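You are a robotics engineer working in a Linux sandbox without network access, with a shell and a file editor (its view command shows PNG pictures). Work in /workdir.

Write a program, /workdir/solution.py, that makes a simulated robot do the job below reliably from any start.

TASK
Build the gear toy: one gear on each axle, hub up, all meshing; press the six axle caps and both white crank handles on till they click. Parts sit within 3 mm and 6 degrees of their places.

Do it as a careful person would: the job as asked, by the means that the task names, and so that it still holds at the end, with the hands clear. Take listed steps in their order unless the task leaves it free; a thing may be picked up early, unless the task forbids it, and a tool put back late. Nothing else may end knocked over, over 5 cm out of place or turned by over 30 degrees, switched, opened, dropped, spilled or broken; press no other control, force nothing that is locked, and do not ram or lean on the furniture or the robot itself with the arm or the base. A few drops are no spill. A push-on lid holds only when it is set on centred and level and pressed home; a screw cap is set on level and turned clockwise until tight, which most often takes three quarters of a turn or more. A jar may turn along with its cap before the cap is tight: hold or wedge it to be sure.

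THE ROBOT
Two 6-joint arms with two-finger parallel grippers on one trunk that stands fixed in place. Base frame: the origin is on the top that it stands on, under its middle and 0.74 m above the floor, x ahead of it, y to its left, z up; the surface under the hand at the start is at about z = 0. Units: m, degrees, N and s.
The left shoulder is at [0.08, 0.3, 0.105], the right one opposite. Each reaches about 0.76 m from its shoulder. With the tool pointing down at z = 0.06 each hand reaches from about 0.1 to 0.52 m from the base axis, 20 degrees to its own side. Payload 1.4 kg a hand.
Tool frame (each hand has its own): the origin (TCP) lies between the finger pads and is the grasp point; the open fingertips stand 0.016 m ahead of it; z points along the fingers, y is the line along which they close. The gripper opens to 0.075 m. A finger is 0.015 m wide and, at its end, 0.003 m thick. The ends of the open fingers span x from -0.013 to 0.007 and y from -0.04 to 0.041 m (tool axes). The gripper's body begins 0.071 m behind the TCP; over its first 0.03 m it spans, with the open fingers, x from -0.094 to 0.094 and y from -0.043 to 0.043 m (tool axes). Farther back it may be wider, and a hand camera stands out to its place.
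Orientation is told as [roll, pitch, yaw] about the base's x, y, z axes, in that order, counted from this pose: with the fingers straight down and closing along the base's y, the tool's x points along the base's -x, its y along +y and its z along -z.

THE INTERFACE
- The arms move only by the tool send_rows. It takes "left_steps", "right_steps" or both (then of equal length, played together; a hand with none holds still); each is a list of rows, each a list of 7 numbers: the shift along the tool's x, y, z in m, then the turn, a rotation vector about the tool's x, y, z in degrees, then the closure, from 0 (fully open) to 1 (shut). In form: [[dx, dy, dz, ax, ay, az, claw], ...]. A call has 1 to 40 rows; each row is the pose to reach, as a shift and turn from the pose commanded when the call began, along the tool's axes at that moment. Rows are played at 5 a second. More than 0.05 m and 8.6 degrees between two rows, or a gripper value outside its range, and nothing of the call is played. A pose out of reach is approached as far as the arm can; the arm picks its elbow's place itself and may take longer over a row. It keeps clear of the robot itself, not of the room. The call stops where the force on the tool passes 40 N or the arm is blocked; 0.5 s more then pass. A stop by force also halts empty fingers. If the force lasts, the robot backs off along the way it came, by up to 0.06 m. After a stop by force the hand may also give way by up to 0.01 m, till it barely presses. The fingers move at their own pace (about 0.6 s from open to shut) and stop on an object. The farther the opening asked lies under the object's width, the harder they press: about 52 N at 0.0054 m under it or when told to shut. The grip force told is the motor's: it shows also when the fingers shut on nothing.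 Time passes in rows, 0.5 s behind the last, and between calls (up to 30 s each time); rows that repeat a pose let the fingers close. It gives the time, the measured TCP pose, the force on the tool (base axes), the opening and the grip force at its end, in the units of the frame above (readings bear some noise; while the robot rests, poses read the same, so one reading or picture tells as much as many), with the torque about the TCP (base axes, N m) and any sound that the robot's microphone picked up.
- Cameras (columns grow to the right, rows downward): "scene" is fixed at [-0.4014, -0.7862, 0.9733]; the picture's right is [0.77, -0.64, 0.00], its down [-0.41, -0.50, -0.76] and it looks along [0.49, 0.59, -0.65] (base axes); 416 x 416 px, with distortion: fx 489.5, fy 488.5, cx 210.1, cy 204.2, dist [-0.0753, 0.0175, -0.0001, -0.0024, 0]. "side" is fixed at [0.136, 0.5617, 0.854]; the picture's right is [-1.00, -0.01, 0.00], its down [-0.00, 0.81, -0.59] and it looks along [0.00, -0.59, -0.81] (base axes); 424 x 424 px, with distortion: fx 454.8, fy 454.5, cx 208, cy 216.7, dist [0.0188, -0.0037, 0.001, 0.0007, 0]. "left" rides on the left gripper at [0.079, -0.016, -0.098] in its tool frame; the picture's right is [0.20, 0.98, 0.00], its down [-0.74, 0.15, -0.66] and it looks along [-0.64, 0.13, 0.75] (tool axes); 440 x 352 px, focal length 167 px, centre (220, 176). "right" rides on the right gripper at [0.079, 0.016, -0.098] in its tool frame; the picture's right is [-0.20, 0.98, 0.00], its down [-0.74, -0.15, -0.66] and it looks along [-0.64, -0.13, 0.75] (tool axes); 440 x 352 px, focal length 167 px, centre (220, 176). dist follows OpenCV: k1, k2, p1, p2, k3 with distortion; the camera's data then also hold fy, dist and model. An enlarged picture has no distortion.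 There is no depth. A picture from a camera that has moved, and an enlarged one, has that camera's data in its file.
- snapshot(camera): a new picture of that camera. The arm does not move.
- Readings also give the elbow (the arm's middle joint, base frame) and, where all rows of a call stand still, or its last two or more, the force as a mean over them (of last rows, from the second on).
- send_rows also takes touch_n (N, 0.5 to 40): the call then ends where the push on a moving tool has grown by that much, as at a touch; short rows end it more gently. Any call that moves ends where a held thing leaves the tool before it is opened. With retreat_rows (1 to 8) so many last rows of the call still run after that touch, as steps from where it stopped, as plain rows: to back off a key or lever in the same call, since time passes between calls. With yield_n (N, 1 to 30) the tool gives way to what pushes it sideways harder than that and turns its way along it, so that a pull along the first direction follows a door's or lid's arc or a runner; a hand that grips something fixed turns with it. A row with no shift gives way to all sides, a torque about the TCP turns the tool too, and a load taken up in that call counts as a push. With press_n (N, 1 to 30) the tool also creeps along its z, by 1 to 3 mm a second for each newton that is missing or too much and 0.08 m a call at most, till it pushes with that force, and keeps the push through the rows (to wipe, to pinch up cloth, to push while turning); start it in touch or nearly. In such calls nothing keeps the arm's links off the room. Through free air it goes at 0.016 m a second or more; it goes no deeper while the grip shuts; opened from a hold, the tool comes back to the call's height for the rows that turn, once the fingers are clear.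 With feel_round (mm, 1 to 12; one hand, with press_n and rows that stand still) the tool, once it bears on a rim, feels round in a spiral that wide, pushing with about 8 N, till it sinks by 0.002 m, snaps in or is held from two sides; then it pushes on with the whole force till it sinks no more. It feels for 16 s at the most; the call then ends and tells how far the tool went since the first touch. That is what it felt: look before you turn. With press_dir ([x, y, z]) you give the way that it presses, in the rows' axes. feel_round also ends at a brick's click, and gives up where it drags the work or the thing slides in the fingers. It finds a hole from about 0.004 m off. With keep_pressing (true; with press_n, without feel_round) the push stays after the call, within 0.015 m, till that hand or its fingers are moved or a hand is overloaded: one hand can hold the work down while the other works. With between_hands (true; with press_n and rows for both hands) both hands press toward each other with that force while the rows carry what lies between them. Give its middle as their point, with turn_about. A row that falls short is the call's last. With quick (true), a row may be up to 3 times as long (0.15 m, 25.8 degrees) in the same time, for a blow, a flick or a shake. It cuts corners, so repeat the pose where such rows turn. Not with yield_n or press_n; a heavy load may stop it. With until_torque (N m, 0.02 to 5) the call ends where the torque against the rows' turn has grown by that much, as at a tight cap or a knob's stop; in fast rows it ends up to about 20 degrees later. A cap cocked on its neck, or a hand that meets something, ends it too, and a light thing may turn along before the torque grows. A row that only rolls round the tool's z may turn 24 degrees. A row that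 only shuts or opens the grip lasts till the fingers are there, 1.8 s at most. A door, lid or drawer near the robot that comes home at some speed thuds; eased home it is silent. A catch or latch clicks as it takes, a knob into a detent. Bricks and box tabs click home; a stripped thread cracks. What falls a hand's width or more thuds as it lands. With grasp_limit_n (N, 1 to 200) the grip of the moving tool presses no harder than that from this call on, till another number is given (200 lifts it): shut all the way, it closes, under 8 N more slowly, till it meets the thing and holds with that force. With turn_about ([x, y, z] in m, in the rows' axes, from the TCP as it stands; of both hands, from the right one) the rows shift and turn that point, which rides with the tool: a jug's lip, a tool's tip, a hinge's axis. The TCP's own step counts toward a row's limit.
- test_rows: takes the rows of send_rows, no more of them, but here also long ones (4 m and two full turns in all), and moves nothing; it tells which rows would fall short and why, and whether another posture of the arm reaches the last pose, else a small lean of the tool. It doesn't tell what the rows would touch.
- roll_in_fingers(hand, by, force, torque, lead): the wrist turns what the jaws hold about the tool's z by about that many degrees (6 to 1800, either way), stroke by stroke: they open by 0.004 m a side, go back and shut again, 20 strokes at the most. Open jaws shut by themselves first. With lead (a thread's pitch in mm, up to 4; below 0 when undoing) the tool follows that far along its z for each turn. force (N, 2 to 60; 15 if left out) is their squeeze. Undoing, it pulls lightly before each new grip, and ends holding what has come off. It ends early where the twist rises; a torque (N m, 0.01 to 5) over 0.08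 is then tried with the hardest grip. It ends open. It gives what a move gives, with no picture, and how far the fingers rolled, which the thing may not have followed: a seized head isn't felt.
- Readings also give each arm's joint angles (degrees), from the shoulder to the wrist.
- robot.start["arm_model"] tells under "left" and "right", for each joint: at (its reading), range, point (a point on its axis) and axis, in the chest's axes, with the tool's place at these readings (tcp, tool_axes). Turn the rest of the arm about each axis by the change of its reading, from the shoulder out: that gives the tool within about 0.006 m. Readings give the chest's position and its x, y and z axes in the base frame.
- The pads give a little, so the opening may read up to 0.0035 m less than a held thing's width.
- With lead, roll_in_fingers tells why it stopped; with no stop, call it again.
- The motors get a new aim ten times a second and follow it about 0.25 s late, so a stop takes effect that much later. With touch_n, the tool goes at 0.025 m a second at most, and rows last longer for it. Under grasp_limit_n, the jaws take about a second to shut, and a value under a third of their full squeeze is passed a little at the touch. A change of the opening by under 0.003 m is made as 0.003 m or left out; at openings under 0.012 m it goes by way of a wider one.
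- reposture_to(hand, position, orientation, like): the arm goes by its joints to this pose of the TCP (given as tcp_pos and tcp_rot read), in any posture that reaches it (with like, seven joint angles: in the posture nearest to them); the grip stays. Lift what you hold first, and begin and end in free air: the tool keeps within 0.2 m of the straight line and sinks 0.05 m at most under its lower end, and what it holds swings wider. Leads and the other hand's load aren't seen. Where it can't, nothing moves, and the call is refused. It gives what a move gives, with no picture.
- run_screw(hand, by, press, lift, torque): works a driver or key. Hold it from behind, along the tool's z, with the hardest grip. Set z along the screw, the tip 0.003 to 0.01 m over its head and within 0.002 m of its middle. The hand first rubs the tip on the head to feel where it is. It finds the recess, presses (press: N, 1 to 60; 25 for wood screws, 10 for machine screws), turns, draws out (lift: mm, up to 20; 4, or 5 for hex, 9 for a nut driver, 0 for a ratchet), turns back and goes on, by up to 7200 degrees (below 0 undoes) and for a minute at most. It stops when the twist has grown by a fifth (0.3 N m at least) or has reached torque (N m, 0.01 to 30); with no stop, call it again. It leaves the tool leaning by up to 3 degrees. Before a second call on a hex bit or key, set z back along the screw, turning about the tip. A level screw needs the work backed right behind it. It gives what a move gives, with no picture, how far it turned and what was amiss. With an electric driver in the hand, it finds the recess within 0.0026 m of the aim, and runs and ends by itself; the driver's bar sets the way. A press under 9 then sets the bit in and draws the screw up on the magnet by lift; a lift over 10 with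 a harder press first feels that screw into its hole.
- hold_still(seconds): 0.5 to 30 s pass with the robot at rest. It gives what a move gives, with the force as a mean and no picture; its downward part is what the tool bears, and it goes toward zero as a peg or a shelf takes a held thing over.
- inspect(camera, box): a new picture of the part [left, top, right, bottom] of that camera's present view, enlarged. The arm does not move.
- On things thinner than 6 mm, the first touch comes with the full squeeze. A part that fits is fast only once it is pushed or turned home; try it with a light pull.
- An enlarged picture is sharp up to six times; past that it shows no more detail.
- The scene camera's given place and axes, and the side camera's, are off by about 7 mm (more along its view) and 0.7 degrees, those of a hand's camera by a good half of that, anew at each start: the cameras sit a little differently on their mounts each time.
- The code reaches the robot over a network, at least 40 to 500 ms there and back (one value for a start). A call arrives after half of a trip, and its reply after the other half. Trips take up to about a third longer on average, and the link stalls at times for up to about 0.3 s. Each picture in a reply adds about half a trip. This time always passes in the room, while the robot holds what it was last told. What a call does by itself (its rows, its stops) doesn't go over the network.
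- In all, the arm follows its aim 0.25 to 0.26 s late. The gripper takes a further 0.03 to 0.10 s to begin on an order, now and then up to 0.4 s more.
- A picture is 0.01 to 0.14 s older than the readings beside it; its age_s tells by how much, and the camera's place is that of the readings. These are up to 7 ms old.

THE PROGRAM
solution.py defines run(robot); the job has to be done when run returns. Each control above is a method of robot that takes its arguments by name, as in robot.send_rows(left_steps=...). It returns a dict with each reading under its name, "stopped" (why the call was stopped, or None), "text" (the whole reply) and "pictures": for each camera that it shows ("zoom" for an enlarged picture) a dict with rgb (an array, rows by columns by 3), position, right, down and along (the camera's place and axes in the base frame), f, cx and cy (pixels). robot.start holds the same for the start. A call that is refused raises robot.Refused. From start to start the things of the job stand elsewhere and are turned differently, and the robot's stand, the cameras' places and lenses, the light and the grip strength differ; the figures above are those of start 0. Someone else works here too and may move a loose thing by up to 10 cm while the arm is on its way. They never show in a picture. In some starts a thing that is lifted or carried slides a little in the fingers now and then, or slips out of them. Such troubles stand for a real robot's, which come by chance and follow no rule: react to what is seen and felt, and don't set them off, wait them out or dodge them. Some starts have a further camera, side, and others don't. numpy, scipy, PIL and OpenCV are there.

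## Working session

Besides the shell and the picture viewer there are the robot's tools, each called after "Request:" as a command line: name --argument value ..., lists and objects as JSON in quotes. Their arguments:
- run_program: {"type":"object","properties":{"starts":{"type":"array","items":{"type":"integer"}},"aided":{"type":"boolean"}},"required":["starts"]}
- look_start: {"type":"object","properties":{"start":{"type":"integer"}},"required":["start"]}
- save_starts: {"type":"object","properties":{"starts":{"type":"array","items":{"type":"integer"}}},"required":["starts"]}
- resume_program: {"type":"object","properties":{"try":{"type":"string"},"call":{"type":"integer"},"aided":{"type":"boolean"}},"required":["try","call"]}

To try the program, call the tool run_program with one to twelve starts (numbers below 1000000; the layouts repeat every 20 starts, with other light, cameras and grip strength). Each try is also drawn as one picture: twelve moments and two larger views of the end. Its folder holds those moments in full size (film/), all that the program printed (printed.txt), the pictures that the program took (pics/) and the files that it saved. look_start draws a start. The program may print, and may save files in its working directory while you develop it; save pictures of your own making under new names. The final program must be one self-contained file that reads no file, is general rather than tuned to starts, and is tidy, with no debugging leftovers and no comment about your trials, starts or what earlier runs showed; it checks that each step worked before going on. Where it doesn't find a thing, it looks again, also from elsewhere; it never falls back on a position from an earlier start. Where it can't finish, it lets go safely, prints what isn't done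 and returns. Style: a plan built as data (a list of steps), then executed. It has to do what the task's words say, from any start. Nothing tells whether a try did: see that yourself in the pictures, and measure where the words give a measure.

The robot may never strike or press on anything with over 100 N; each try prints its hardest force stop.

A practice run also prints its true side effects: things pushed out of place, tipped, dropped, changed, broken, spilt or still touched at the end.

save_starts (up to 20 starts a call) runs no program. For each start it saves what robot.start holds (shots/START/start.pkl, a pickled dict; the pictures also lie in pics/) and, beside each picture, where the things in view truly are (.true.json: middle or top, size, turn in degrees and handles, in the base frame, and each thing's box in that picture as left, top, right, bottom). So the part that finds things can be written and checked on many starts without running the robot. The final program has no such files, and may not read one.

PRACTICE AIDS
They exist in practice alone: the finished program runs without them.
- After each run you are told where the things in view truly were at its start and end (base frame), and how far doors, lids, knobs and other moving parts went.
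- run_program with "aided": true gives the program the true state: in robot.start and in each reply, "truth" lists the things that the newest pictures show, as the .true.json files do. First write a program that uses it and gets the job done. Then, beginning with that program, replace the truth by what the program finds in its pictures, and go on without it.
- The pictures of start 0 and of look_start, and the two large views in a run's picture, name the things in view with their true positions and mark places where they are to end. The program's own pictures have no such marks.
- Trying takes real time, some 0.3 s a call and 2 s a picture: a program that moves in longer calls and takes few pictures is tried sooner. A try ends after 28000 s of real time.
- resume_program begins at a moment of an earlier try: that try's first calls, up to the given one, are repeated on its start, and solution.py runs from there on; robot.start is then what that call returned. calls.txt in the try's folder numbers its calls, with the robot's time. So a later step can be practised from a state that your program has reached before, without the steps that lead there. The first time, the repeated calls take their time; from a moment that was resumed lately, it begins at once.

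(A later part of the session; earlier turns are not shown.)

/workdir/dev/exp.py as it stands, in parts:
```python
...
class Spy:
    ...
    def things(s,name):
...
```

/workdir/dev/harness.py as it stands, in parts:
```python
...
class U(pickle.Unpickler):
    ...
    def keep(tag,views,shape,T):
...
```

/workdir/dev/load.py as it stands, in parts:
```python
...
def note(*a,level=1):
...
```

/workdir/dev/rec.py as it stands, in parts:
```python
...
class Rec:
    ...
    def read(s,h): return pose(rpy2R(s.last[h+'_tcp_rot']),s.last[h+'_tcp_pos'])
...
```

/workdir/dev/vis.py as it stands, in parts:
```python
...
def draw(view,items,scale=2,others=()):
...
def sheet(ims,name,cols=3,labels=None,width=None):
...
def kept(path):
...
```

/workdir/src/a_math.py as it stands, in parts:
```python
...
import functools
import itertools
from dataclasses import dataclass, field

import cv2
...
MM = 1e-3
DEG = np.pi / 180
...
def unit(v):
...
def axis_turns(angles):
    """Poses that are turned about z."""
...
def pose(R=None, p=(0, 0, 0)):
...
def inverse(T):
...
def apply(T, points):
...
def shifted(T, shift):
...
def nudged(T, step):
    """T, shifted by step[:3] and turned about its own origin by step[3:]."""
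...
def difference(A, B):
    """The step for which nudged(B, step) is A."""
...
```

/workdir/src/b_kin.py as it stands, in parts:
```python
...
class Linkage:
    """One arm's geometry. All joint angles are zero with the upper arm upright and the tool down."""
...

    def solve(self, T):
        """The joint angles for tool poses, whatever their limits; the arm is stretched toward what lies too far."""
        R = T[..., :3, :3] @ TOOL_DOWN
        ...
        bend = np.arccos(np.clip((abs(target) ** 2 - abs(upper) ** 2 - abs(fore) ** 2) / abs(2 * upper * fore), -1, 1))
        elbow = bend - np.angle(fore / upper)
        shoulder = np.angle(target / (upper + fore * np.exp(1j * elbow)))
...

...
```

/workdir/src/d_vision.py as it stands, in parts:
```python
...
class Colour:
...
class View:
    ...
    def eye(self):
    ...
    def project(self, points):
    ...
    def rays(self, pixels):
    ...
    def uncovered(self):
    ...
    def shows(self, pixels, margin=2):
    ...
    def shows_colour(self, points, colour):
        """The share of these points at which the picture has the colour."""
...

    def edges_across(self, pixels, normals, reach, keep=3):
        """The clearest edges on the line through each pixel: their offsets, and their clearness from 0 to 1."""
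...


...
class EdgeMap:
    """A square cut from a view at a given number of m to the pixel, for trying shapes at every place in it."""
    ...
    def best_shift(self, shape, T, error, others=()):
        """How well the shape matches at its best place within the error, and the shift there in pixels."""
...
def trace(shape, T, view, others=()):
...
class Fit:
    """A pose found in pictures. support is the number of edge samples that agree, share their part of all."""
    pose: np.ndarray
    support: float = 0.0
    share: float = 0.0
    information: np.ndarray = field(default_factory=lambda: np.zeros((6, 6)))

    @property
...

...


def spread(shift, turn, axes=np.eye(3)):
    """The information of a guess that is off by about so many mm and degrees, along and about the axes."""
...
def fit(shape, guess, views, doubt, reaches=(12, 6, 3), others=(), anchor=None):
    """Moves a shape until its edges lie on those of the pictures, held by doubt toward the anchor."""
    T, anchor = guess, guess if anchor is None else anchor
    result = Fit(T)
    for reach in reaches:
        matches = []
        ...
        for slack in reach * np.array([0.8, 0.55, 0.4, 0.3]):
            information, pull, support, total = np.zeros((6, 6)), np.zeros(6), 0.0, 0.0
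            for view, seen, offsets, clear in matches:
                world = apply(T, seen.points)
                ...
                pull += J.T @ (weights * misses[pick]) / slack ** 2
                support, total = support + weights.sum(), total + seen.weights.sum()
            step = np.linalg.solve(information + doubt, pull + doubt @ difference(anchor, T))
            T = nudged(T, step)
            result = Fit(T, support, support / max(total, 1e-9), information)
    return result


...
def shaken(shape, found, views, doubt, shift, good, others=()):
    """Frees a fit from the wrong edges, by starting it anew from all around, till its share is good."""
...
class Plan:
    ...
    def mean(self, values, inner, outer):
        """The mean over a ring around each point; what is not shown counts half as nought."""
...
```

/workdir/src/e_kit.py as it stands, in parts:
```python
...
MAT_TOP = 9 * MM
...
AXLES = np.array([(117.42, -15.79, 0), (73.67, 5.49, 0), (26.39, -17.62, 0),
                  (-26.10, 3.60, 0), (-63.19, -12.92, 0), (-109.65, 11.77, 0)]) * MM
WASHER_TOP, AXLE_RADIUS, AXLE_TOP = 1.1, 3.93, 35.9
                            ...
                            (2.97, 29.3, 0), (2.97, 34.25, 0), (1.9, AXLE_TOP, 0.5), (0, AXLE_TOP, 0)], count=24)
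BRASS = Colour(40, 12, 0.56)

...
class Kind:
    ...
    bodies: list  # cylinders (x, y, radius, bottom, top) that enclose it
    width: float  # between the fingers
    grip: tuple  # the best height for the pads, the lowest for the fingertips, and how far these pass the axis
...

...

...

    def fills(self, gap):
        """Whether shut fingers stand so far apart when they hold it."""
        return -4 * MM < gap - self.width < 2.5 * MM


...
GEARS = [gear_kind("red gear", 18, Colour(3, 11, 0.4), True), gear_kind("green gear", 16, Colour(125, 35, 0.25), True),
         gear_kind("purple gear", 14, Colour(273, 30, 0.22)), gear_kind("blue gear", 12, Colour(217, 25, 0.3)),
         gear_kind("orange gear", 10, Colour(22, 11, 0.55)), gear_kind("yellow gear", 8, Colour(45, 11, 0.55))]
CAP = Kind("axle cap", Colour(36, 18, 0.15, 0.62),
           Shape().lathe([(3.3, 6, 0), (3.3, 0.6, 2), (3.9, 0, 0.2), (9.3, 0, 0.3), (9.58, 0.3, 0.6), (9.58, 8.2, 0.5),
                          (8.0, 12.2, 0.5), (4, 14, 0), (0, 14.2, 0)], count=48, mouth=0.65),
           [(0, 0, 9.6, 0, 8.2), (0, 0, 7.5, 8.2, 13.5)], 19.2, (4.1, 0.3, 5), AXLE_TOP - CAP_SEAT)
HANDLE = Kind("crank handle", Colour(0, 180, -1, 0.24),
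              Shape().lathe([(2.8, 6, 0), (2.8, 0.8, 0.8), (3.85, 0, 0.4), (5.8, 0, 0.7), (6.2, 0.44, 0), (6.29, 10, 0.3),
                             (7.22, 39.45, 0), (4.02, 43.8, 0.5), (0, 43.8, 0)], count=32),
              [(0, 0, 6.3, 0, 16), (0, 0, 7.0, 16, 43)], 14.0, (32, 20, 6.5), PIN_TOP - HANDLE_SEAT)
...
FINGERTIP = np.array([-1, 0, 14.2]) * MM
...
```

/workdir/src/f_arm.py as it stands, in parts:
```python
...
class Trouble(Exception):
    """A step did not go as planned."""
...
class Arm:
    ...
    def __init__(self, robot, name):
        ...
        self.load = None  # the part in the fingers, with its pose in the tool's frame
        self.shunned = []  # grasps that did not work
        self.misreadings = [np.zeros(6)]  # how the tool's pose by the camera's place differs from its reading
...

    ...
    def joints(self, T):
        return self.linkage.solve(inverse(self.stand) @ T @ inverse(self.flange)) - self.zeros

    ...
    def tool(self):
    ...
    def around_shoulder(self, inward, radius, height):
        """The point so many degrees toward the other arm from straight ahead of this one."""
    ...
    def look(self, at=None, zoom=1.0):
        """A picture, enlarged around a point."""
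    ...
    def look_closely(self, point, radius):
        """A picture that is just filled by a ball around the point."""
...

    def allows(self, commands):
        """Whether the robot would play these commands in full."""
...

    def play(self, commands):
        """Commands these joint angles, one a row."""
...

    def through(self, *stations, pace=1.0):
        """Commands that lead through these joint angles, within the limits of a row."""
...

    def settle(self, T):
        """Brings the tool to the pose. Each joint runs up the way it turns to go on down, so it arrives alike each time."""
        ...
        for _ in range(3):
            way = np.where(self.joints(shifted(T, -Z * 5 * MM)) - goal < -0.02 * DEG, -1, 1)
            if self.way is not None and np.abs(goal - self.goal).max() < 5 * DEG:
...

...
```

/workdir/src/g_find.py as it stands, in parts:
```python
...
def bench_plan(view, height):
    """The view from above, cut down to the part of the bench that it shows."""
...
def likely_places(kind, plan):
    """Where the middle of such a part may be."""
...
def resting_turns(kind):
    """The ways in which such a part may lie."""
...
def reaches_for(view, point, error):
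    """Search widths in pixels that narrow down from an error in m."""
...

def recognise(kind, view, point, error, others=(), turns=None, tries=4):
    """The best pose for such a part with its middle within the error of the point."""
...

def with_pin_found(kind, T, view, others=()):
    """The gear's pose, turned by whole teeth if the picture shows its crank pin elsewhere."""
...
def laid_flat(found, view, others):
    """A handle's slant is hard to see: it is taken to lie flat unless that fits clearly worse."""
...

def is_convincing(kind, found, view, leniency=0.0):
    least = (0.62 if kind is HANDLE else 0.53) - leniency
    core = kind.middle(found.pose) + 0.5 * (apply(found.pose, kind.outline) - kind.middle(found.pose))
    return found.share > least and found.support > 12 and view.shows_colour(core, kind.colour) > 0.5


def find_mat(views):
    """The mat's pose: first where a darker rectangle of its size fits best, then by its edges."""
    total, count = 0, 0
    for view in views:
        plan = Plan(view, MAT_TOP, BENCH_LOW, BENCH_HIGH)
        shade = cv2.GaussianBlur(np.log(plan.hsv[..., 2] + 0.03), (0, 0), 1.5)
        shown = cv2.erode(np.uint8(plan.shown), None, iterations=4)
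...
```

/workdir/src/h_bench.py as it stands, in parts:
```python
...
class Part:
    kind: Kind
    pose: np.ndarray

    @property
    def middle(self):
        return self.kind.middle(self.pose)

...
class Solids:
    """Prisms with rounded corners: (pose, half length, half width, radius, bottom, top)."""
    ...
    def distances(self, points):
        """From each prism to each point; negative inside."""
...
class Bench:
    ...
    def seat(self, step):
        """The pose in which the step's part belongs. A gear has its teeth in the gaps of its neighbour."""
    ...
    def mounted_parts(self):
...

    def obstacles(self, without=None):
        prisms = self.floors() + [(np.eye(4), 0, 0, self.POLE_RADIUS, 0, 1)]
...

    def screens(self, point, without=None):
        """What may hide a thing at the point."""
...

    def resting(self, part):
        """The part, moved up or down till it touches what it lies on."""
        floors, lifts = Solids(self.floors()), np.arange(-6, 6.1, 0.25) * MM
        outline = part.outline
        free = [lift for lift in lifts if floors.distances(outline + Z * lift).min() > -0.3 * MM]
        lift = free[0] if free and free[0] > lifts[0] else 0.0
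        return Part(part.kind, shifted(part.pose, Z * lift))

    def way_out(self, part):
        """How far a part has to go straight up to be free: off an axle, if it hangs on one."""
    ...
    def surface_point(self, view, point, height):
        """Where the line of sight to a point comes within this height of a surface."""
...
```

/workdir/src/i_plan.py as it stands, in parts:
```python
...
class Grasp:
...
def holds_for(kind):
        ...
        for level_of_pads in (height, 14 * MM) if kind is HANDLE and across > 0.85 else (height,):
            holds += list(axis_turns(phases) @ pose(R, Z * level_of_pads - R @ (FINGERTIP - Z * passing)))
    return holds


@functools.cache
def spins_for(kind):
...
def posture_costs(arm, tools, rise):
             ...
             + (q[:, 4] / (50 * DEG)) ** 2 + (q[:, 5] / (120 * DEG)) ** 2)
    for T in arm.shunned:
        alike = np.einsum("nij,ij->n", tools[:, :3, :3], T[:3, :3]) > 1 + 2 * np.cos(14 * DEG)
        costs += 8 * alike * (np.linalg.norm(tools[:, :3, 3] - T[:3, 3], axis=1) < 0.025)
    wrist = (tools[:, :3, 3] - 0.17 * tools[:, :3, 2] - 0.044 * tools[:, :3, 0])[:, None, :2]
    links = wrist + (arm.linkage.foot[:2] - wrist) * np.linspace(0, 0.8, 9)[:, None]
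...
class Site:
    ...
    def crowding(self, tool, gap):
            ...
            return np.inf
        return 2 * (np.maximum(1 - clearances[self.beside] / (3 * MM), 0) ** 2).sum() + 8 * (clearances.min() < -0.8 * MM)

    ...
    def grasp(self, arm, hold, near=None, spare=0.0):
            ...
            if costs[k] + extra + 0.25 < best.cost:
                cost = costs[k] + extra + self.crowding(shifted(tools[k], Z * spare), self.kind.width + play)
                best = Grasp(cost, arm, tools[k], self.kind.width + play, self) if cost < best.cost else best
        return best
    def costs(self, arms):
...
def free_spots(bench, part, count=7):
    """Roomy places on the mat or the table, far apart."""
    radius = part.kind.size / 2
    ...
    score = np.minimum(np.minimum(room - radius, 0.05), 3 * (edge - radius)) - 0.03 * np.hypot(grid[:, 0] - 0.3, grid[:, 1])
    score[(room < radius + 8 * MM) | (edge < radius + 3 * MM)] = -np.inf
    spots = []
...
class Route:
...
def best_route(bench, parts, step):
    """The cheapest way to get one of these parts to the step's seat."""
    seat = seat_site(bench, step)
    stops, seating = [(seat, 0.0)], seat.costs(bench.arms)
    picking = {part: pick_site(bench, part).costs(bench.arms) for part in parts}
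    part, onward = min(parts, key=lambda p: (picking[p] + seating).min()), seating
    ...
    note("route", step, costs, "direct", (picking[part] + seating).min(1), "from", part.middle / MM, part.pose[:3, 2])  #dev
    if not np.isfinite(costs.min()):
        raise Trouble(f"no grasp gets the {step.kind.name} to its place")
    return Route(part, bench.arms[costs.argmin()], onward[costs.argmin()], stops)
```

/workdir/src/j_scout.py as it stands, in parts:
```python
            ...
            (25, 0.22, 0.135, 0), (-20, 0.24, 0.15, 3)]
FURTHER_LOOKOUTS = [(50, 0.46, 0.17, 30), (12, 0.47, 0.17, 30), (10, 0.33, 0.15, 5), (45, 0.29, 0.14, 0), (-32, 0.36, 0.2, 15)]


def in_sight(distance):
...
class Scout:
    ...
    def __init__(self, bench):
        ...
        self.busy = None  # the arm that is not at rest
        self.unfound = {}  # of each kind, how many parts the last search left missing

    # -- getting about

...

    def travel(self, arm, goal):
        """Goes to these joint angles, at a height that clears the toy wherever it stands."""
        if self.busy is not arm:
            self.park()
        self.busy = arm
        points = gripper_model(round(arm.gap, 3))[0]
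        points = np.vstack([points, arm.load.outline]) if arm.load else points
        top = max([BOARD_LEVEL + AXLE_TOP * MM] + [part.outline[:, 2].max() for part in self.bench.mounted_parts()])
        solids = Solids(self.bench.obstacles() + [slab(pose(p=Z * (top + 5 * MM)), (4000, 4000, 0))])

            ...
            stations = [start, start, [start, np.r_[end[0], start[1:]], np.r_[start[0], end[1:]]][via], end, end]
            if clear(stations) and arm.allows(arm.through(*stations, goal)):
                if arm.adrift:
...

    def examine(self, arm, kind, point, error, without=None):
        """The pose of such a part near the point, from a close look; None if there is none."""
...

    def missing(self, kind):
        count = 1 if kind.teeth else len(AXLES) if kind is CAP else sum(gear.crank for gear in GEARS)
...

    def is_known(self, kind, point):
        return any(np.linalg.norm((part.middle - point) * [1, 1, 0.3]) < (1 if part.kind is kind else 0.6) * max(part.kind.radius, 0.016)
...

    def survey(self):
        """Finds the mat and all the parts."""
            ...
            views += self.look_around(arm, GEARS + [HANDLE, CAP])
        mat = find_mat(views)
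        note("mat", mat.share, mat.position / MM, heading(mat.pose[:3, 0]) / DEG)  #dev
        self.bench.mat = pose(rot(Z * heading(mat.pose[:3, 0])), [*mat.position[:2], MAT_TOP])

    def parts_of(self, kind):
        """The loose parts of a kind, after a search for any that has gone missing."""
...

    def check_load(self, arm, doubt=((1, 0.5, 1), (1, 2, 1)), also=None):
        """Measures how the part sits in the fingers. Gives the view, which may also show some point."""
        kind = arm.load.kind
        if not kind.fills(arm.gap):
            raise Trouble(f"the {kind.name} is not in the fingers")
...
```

View /workdir/view/a.png

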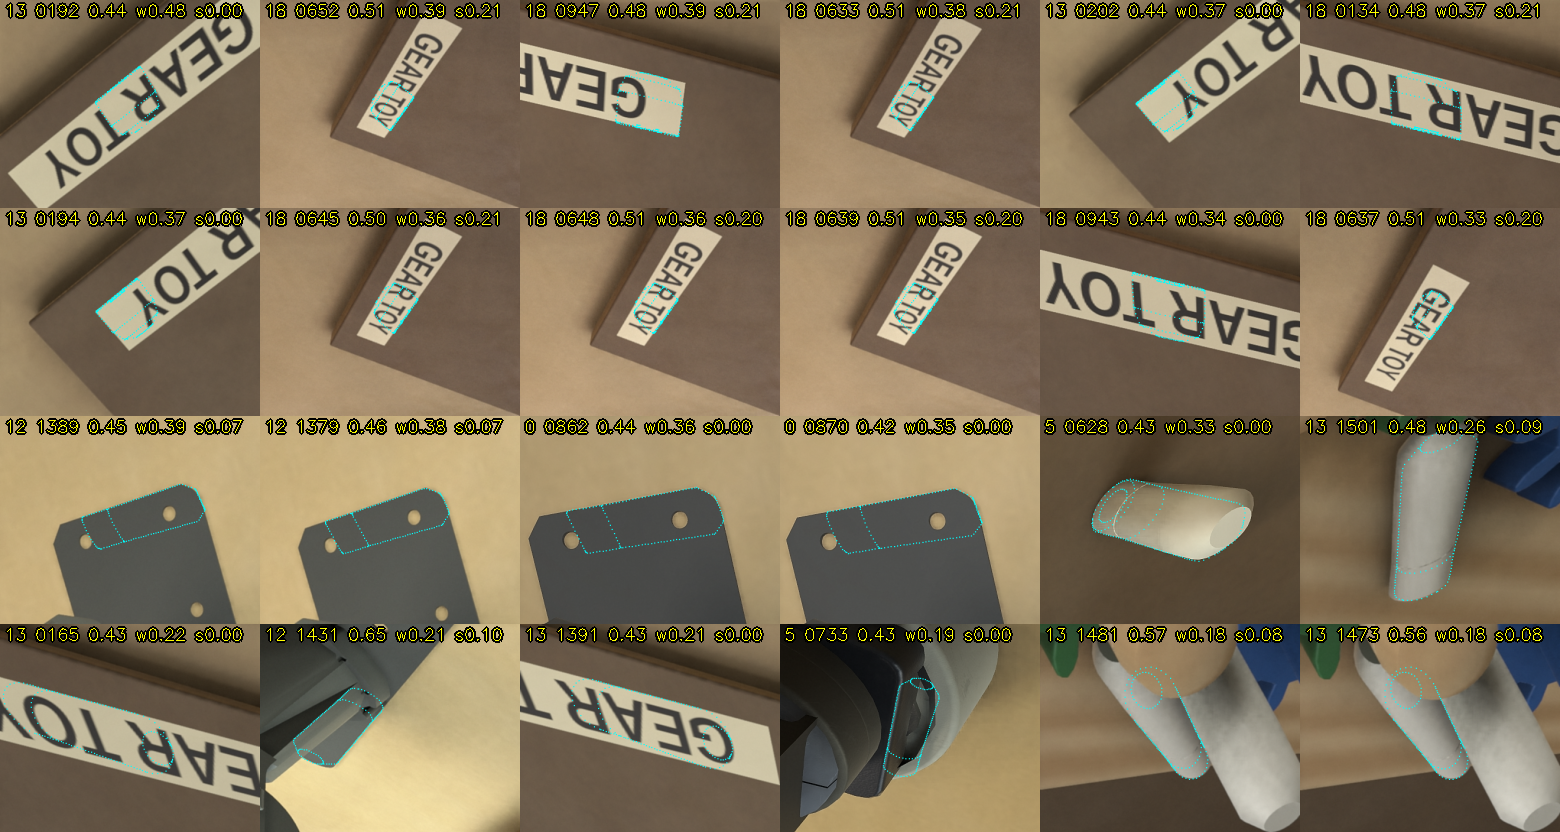

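```bash
cd /workdir/dev; cat > t47.py <<'E'
from vis import *
rows=pickle.load(open('ex.pkl','rb'))
B=np.arange(.45,.81,.05); print(B)
for kn in ('axle cap','crank handle'):
    R=[r for r in rows if r['kind']==kn and 'weak' in r and r['col']>.5 and r['weak'][2]>0.9 and r['share']>=.45]
    for busy,weak in ((0.3,0),(0.3,0.1),(0.3,0.15),(0.3,0.2),(0.25,0.15)):
        print(kn,busy,weak,*[ (nm,np.histogram([r['share'] for r in R if sel(r) and r['feat'][0]<busy and r['weak'][0]>weak],B)[0]) for nm,sel in (('true',lambda r:r['dist']<.02),('false',lambda r:r['dist']>=.02))])
Q=[r for r in rows if r['kind']=='axle cap' and 'weak' in r and r['col']>.5 and r['share']>=.45 and r['dist']>=.02 and r['feat'][0]<.3 and r['weak'][0]>.1]
ims=[];L=[]
for r in Q[:18]:
    d=kept(r['f']); ims.append(draw(d['views'][0],[(d['shape'],d['T'])],1)); L.append('%s %s %.2f w%.2f s%.2f'%(r['f'].split('/')[3][9:],os.path.basename(r['f'])[:4],r['share'],r['weak'][0],r['feat'][1]))
sheet(ims,'a',6,L,width=260)
E
python t47.py
```

```text
[0.45 0.5  0.55 0.6  0.65 0.7  0.75 0.8 ]
axle cap 0.3 0 ('true', array([11, 15, 13, 24, 56, 77, 61])) ('false', array([32, 10,  4,  2,  1,  1,  0]))
axle cap 0.3 0.1 ('true', array([11, 15, 13, 24, 55, 76, 58])) ('false', array([12,  7,  2,  1,  0,  0,  0]))
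axle cap 0.3 0.15 ('true', array([11, 13, 12, 22, 54, 76, 58])) ('false', array([9, 6, 1, 1, 0, 0, 0]))
axle cap 0.3 0.2 ('true', array([11, 10, 12, 21, 51, 75, 57])) ('false', array([7, 3, 0, 1, 0, 0, 0]))
axle cap 0.25 0.15 ('true', array([11, 13, 12, 22, 51, 69, 58])) ('false', array([9, 6, 1, 1, 0, 0, 0]))
crank handle 0.3 0 ('true', array([ 3,  5,  4, 11, 26, 48, 73])) ('false', array([24,  6,  4,  0,  1,  1,  0]))
crank handle 0.3 0.1 ('true', array([ 3,  5,  4, 11, 26, 48, 73])) ('false', array([12,  4,  2,  0,  1,  0,  0]))
crank handle 0.3 0.15 ('true', array([ 3,  4,  4, 11, 26, 48, 73])) ('false', array([9, 0, 2, 0, 1, 0, 0]))
crank handle 0.3 0.2 ('true', array([ 3,  4,  4, 11, 25, 47, 73])) ('false', array([3, 0, 0, 0, 1, 0, 0]))
crank handle 0.25 0.15 ('true', array([ 3,  4,  4, 11, 26, 48, 73])) ('false', array([9, 0, 2, 0, 1, 0, 0]))
```

View /workdir/view/a.png

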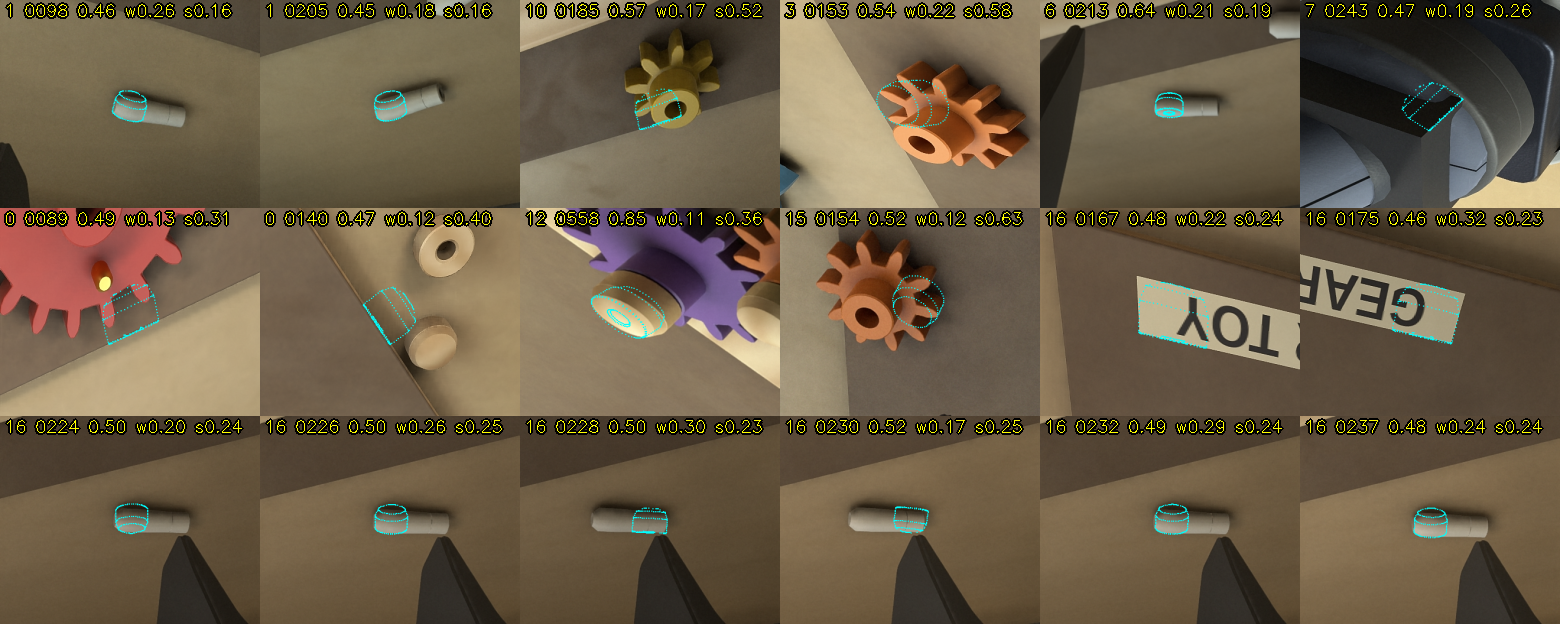

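```bash
cd /workdir; rm -rf src_bak2; cp -r src src_bak2; cat > dev/edit1.py <<'E'
def sub(f,a,b,n=1):
    p='/workdir/src/'+f; s=open(p).read(); assert s.count(a)==n,(f,a,s.count(a)); open(p,'w').write(s.replace(a,b))
def between(f,a,b,new):
    p='/workdir/src/'+f; s=open(p).read(); assert s.count(a)==1,(f,a,s.count(a)); i=s.index(a); j=s.index(b,i+1) if b else len(s); open(p,'w').write(s[:i]+new+s[j:])
E
cd dev; cat > e1.py <<'E'
from edit1 import *
sub('a_math.py','import itertools\n','import itertools\nimport re\n')
# kinematics
sub('b_kin.py','''    def solve(self, T):
        """The joint angles for tool poses, whatever their limits; the arm is stretched toward what lies too far."""''','''    def solve(self, T, straightest=-np.inf):
        """The joint angles for tool poses, whatever their limits; the arm is stretched toward what lies too far."""''')
sub('b_kin.py','elbow = bend - np.angle(fore / upper)','elbow = np.maximum(bend - np.angle(fore / upper), straightest)')
# vision
sub('d_vision.py','''    def edges_across(self''','''    def busyness(self, points):
        """The share of the patch around these points in which the brightness changes steeply, as in lettering."""
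        pixels, depth = self.project(points)
        patch = cv2.fillConvexPoly(np.zeros_like(self.covered), cv2.convexHull(np.int32(pixels.round())), 1) > self.covered
        pixels_per_mm = self.f / depth.mean() * MM
        brightness = np.log(cv2.GaussianBlur(self.tones[..., 0], (0, 0), 0.3 * pixels_per_mm) + 10)
        return (np.hypot(*np.gradient(brightness))[patch] * pixels_per_mm > 0.25).sum() / max(patch.sum(), 1)

    def edges_across(self''')
sub('d_vision.py','''    """A pose found in pictures. support is the number of edge samples that agree, share their part of all."""''','''    """A pose found in pictures.

    support is the number of edge samples that agree, share their part of all, and weakest that
    part in the direction where it is least.
    """''')
sub('d_vision.py','''    information: np.ndarray = field(default_factory=lambda: np.zeros((6, 6)))
''','''    weakest: float = 0.0
''')
sub('a_math.py','import dataclass, field','import dataclass')
sub('d_vision.py','''            information, pull, support, total = np.zeros((6, 6)), np.zeros(6), 0.0, 0.0
''','''            information, pull, agreeing, shown = np.zeros((6, 6)), np.zeros(6), np.zeros((2, 2)), 1e-6 * np.eye(2)
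''')
sub('d_vision.py','''                support, total = support + weights.sum(), total + seen.weights.sum()
            step = np.linalg.solve(information + doubt, pull + doubt @ difference(anchor, T))
            T = nudged(T, step)
            result = Fit(T, support, support / max(total, 1e-9), information)
    return result
''','''                agreeing += seen.normals.T * weights @ seen.normals
                shown += seen.normals.T * seen.weights @ seen.normals
            T = nudged(T, np.linalg.solve(information + doubt, pull + doubt @ difference(anchor, T)))
    support = np.trace(agreeing)
    return Fit(T, support, support / np.trace(shown), np.linalg.eigvals(np.linalg.solve(shown, agreeing)).real.min())
''')
sub('d_vision.py','''    result = Fit(T)
''','')
# kit
sub('e_kit.py','''    def fills(self, gap):
        """Whether shut fingers stand so far apart when they hold it."""
        return -4 * MM < gap - self.width < 2.5 * MM
''','''    def width_in(self, hold):
        """Between the fingers, which stand at its sides or at its ends. A hold is the tool's pose in the part's frame."""
        return self.height if abs(hold[2, 1]) > 0.7 else self.width

    def fills(self, gap, hold):
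        """Whether shut fingers stand so far apart when they hold it."""
        return -4 * MM < gap - self.width_in(hold) < 2.5 * MM
''')
sub('e_kit.py','Colour(36, 18, 0.15, 0.62)','Colour(36, 18, 0.19, 0.62)')
sub('e_kit.py','width: float  # between the fingers','width: float  # where the fingers take it')
# arm
sub('f_arm.py','inverse(self.flange)) - self.zeros','inverse(self.flange), Linkage.STRETCHED) - self.zeros')
sub('f_arm.py','self.shunned = []  # grasps that did not work','self.shunned = []  # tool poses that did not work, each with what it costs to try it again')
between('f_arm.py','    def allows(self','    def play(self','''    def shortfalls(self, commands, last=()):
        """Of 40 rows that lead through these commands and then the last ones, those that the robot would not reach."""
        picks = np.linspace(0, len(commands) - 1, 40 - len(last)).round().astype(int)
        reply = self.robot.test_rows(**self.rows([*(commands[k] for k in picks), *last]))
        note("  test", reply["text"][:300].replace("\\n", " | "), level=2) if "fall short" in reply["text"] else 0  #dev
        rows = re.search(r"fall short: rows? ([\\d, ]+)", reply["text"])
        return [int(row) for row in re.findall(r"\\d+", rows[1])] if rows else []

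    def can_work_at(self, T, rise):
        """Whether the robot keeps clear of itself when the tool comes down to this pose from so much higher."""
        hover = shifted(T, Z * rise)
        last = [self.joints(hover) - self.way_down(hover) * self.RUN_UP, self.joints(hover), self.joints(shifted(T, -Z * 6 * MM))]
        return max(self.shortfalls(self.through(last[0]), last), default=0) <= 40 - len(last)

''')
sub('f_arm.py','''    def settle(self, T):''','''    def way_down(self, T):
        """Which way each joint turns to lower the tool from this pose."""
        return np.where(self.joints(shifted(T, -Z * 5 * MM)) - self.joints(T) < -0.02 * DEG, -1, 1)

    def settle(self, T):''')
sub('f_arm.py','way = np.where(self.joints(shifted(T, -Z * 5 * MM)) - goal < -0.02 * DEG, -1, 1)','way = self.way_down(T)')
# finding
between('g_find.py','def recognise(','def with_pin_found','''def recognise(kind, view, point, error, others=(), turns=None, tries=4, floor=None):
    """The best pose for such a part with its middle within the error of the point.

    Given the height of the floor that the part rests on, the point only tells the line of sight to it.
    """
    resolution, doubt = kind.size / 65, spread((8, 8, 6), 15)
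    edges = EdgeMap(view, point, 0.7 * kind.size + error, resolution)
    sight, trials = unit(point - view.eye), []
    for R in resting_turns(kind) if turns is None else turns:
        rise = 0 if floor is None else floor + R[2, 2] * kind.height / 2 - (kind.outline @ R[2]).min() - point[2]
        middle = point + sight * rise / min(sight[2], -0.4)
        T = pose(R, middle - R[:, 2] * kind.height / 2)
        score, shift = edges.best_shift(kind.shape, T, error, others)
        ray = edges.view.rays(edges.view.project(middle)[0] + shift)
        normal = Z if ray[2] < -0.4 else sight
        trials.append((score, shifted(T, view.eye + ray * ((middle - view.eye) @ normal) / (ray @ normal) - middle)))
    reaches = reaches_for(view, point, 3.5 * resolution)
    likeliest = {0, len(trials) - 1, *np.argsort([-score for score, _ in trials])[:tries]}
    fits = [fit(kind.shape, trials[k][1], [view], doubt, reaches, others) for k in likeliest]
    best = max(fits, key=merit).pose
    best = with_pin_found(kind, best, view, others) if kind.crank else best
    return fit(kind.shape, best, [view], doubt, (6, 4, 3), others)


''')
between('g_find.py','def is_convincing(','def find_mat','''def is_convincing(kind, found, view, leniency=0.0):
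    """Whether the picture has the part's edges all round, and its plain colour between them."""
    middle, outline = kind.middle(found.pose), apply(found.pose, kind.outline)
    whole = view.uncovered().shows(view.project(outline)[0]).mean() > (0.5 if kind.teeth else 0.85)
    if not whole or found.share < 0.54 - leniency or found.weakest < 0.12 - leniency / 2 or found.support < 12:
        return False
    plain = kind.teeth or view.busyness(middle + 0.7 * (outline - middle)) < 0.28
    colour = SHADED_WHITE if kind is HANDLE else kind.colour
    return plain and view.shows_colour(middle + 0.5 * (outline - middle), colour) > 0.5


''')
sub('e_kit.py','''BRASS = Colour(40, 12, 0.56)''','''BRASS, SHADED_WHITE = Colour(40, 12, 0.56), Colour(0, 180, -1, 0.45)''')
# bench
between('h_bench.py','    def obstacles(self','    def screens','''    def things(self, without=None):
        prisms = self.floors()
        if self.base is not None:
            prisms += [(self.base @ pose(p=axle), 0, 0, AXLE_RADIUS * MM, 0, AXLE_TOP * MM) for axle in AXLES]
        for part in self.loose + self.mounted_parts():
            prisms += part.prisms() if part is not without else []
        return prisms

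    def obstacles(self, without=None):
        """The things, and the robot's trunk and shoulders."""
        shoulders = [(pose(p=arm.linkage.foot), 0, 0, self.SHOULDER_RADIUS, -1, 0.09) for arm in self.arms]
        return self.things(without) + shoulders + [(np.eye(4), 0, 0, self.POLE_RADIUS, 0, 1)]

''')
between('h_bench.py','    def resting(self','    def way_out','''    def resting(self, part):
        """The part, moved up or down till it touches what it lies on."""
        floors = Solids([(T, half_x - 3 * MM, half_y - 3 * MM, *rest) for T, half_x, half_y, *rest in self.floors()])
        lifts, outline = np.arange(-7, 18, 0.25) * MM, part.outline
        lift = next((lift for lift in lifts if floors.distances(outline + Z * lift).min() > -0.3 * MM), 0.0)
        return Part(part.kind, shifted(part.pose, Z * lift * (lift > lifts[0])))

''')
sub('h_bench.py','''    pose: np.ndarray

    @property
    def middle''','''    pose: np.ndarray
    misses: int = 0  # tries to take it that came to nothing

    @property
    def middle''')
# planning
sub('i_plan.py','''            holds += list(axis_turns(phases) @ pose(R, Z * level_of_pads - R @ (FINGERTIP - Z * passing)))
''','''            holds += list(axis_turns(phases) @ pose(R, Z * level_of_pads - R @ (FINGERTIP - Z * passing)))
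    for closing in () if kind.teeth else (Z, -Z):
        R = np.c_[np.cross(closing, -X), closing, -X]
        holds.append(pose(R, Z * kind.height / 2 - R @ (FINGERTIP + np.array([3.5, 0, -5]) * MM)))
''')
sub('i_plan.py','''    for T in arm.shunned:
        alike = np.einsum("nij,ij->n", tools[:, :3, :3], T[:3, :3]) > 1 + 2 * np.cos(14 * DEG)
        costs += 8 * alike * (np.linalg.norm(tools[:, :3, 3] - T[:3, 3], axis=1) < 0.025)
''','''    for T, cost in arm.shunned:
        alike = np.einsum("nij,ij->n", tools[:, :3, :3], T[:3, :3]) > 1 + 2 * np.cos(14 * DEG)
        costs[alike & (np.linalg.norm(tools[:, :3, 3] - T[:3, 3], axis=1) < 0.025)] += cost
''')
sub('i_plan.py','''        return 2 * (np.maximum(1 - clearances[self.beside] / (3 * MM), 0) ** 2).sum() + 8 * (clearances.min() < -0.8 * MM)''','''        return 3 * (np.maximum(1 - clearances[self.beside] / (4 * MM), 0) ** 2).sum() + 8 * (clearances.min() < -0.8 * MM)''')
sub('i_plan.py','''                cost = costs[k] + extra + self.crowding(shifted(tools[k], Z * spare), self.kind.width + play)
                best = Grasp(cost, arm, tools[k], self.kind.width + play, self) if cost < best.cost else best''','''                gap = self.kind.width_in(hold) + play
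                cost = costs[k] + extra + self.crowding(shifted(tools[k], Z * spare), gap)
                best = Grasp(cost, arm, tools[k], gap, self) if cost < best.cost else best''')
sub('i_plan.py','''    """Roomy places on the mat or the table, far apart."""''','''    """Roomy places, far apart. Those on the mat come first, where the parts show best."""''')
sub('i_plan.py','''    score[(room < radius''','''    score += 0.04 * (to_mat < 0)
    score[(room < radius''')
sub('i_plan.py','''    """The cheapest way to get one of these parts to the step's seat."""''','''    """The cheapest way to get one of these parts to the step's seat; None if there is none."""''')
sub('i_plan.py','''    picking = {part: pick_site(bench, part).costs(bench.arms) for part in parts}''','''    picking = {part: pick_site(bench, part).costs(bench.arms) + part.misses for part in parts}''')
sub('i_plan.py','''    if not np.isfinite(costs.min()):
        raise Trouble(f"no grasp gets the {step.kind.name} to its place")
    return Route(part, bench.arms[costs.argmin()], onward[costs.argmin()], stops)''','''    return Route(part, bench.arms[costs.argmin()], onward[costs.argmin()], stops) if np.isfinite(costs.min()) else None''')
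# scout
sub('j_scout.py','''        self.unfound = {}  # of each kind, how many parts the last search left missing
''','''        self.unfound = {}  # of each kind, how many parts the last search left missing
        self.chance = np.random.default_rng(0)
''')
sub('j_scout.py','''    def travel(self, arm, goal):
        """Goes to these joint angles, at a height that clears the toy wherever it stands."""
        if self.busy is not arm:
            self.park()
        self.busy = arm
''','''    def engage(self, arm):
        if self.busy is not arm:
            self.park()
        self.busy = arm

    def travel(self, arm, goal):
        """Goes to these joint angles, at a height that clears the toy wherever it stands."""
        self.engage(arm)
''')
sub('j_scout.py','Solids(self.bench.obstacles() + [slab','Solids(self.bench.things() + [slab')
sub('j_scout.py','and arm.allows(arm.through(*stations, goal)):','and not arm.shortfalls(arm.through(*stations, goal)):')
between('j_scout.py','    def examine(self','    def missing(self','''    def examine(self, arm, kind, point, error, expected=None, leniency=0.0):
        """The pose of such a part near the point, from a close look; None if there is none."""
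        others = self.bench.screens(point, expected)
        turns = resting_turns(kind) + ([expected.pose[:3, :3]] if expected else [])
        view = arm.look_closely(point, 0.55 * kind.size + error)
        found = recognise(kind, view, point, error, others, turns)
        if found.share < 0.3:
            keep("none", [view], kind.shape, found.pose)  #dev
            return None
        middle = kind.middle(found.pose)
        if np.linalg.norm(middle - point) > 4 * MM or found.share < 0.55:
            view = arm.look_closely(middle, 0.6 * kind.size + 4 * MM)
            found = max(fit(kind.shape, found.pose, [view], spread(6, 15), (8, 5, 3), others),
                        recognise(kind, view, middle, 6 * MM, others, turns), key=merit)
        if found.share > 0.42:
            found = shaken(kind.shape, found, [view], spread(6, 15), 2 * MM, 0.66, others)
        found = laid_flat(found, view, others) if kind is HANDLE else found
        keep("examine", [view], kind.shape, found.pose)  #dev
        middle = kind.middle(found.pose)
        leniency = 0.12 if expected and np.linalg.norm((middle - point)[:2]) < 10 * MM else leniency
        note("  examine", kind.name, found.share, found.weakest, middle / MM, found.axis, is_convincing(kind, found, view, leniency), level=2)  #dev
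        return found.pose if is_convincing(kind, found, view, leniency) and not self.is_mounted(kind, middle, view) else None

''')
between('j_scout.py','    def is_known(self','    def survey(self','''    def is_mounted(self, kind, point, view):
        """Whether the line of sight to the point meets such a part on the toy."""
        sight = unit(point - view.eye)
        return any(np.linalg.norm(np.cross(part.middle - view.eye, sight)) < 14 * MM
                   for part in self.bench.mounted_parts() if part.kind is kind)

    def is_known(self, kind, point, view):
        return self.is_mounted(kind, point, view) or any(
            np.linalg.norm((part.middle - point) * [1, 1, 0.3]) < (1 if part.kind is kind else 0.6) * max(part.kind.radius, 0.016)
            for part in self.bench.loose + self.bench.mounted_parts())

    def look_around(self, arm, kinds, leniency=0.0):
        """Adds the missing parts that the arm sees from where it is. Gives its views."""
        wide = arm.look()
        views = [arm.look(wide.eye + wide.rays(wide.size * [share, 0.25]), 2) for share in (0.25, 0.5, 0.75)]
        for view in views:
            plans = {height: bench_plan(view, MAT_TOP + height) for height in (3 * MM, 11 * MM)}
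            for kind in kinds:
                height = (12 if kind.teeth else 7) * MM
                for point in likely_places(kind, plans[11 * MM if kind.teeth else 3 * MM]) if self.missing(kind) else ():
                    point = self.bench.surface_point(view, point, height)
                    if not self.missing(kind) or self.is_known(kind, point, view):
                        continue
                    found = recognise(kind, view, point, (10 if kind is CAP else 20) * MM, tries=2, floor=point[2] - height)
                    if not self.is_known(kind, kind.middle(found.pose), view) and is_convincing(kind, found, view, 0.21):
                        T = self.examine(arm, kind, kind.middle(found.pose), 8 * MM, leniency=leniency)
                        if T is not None and not self.is_known(kind, kind.middle(T), view):
                            self.bench.loose.append(Part(kind, T))
                            note("found", kind.name, kind.middle(T) / MM, T[:3, 2])  #dev
        return views

''')
between('j_scout.py','    def parts_of(self','    def check_load','''    def tour(self):
        """Postures to search the whole bench from, a little different each time, beginning where the work is."""
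        here = (self.busy or self.arms[0]).tool[:3, 3]
        lookouts = [(arm, lookout + self.chance.uniform(-1, 1, 4) * LOOKOUT_PLAY)
                    for arm in self.arms for lookout in LOOKOUTS + FURTHER_LOOKOUTS]
        lookouts.sort(key=lambda pair: (pair[0] is not self.busy, np.linalg.norm(pair[0].around_shoulder(*pair[1][:3]) - here)))
        return [(arm, self.posture(arm, *lookout)) for arm, lookout in lookouts]

    def parts_of(self, kind):
        """The loose parts of a kind. One that has gone missing is looked for near the hand; if none is left, everywhere."""
        def known():
            return [part for part in self.bench.loose if part.kind is kind]

        def search(arm, q, leniency=0.0):
            with contextlib.suppress(Trouble):
                self.travel(arm, q)
                self.look_around(arm, [kind], leniency)

        if self.missing(kind) > self.unfound.get(kind, 0) and self.busy:
            search(self.busy, self.busy.goal + LIFT * 8 * DEG * (self.busy.tool[2, 3] < 0.15))
        for leniency in (0.0, 0.06, 0.09):
            for arm, q in self.tour():
                if not known():
                    search(arm, q, leniency)
        self.unfound[kind] = self.missing(kind)
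        return known()

    def look_anew(self, parts):
        """Forgets these parts, and looks at their places from close by."""
        for part in parts:
            self.bench.loose.remove(part)
            arm = min(self.arms, key=lambda arm: abs(np.linalg.norm(part.middle - arm.linkage.foot) - self.chance.uniform(0.3, 0.45)))
            self.go_look(arm, part.middle)
            self.look_around(arm, [part.kind])

''')
sub('j_scout.py','''(-32, 0.36, 0.2, 15)]
''','''(-32, 0.36, 0.2, 15)]
LOOKOUT_PLAY = (5, 0.015, 0.008, 4)
''')
sub('j_scout.py','if not kind.fills(arm.gap):','if not kind.fills(arm.gap, inverse(arm.load.pose)):')
sub('j_scout.py','''        mat = find_mat(views)
''','''        self.unfound = {kind: self.missing(kind) for kind in GEARS + [HANDLE, CAP]}
        mat = find_mat(views)
''')
E
python e1.py; python -c "from load import *"
```

```text
(no output)
```

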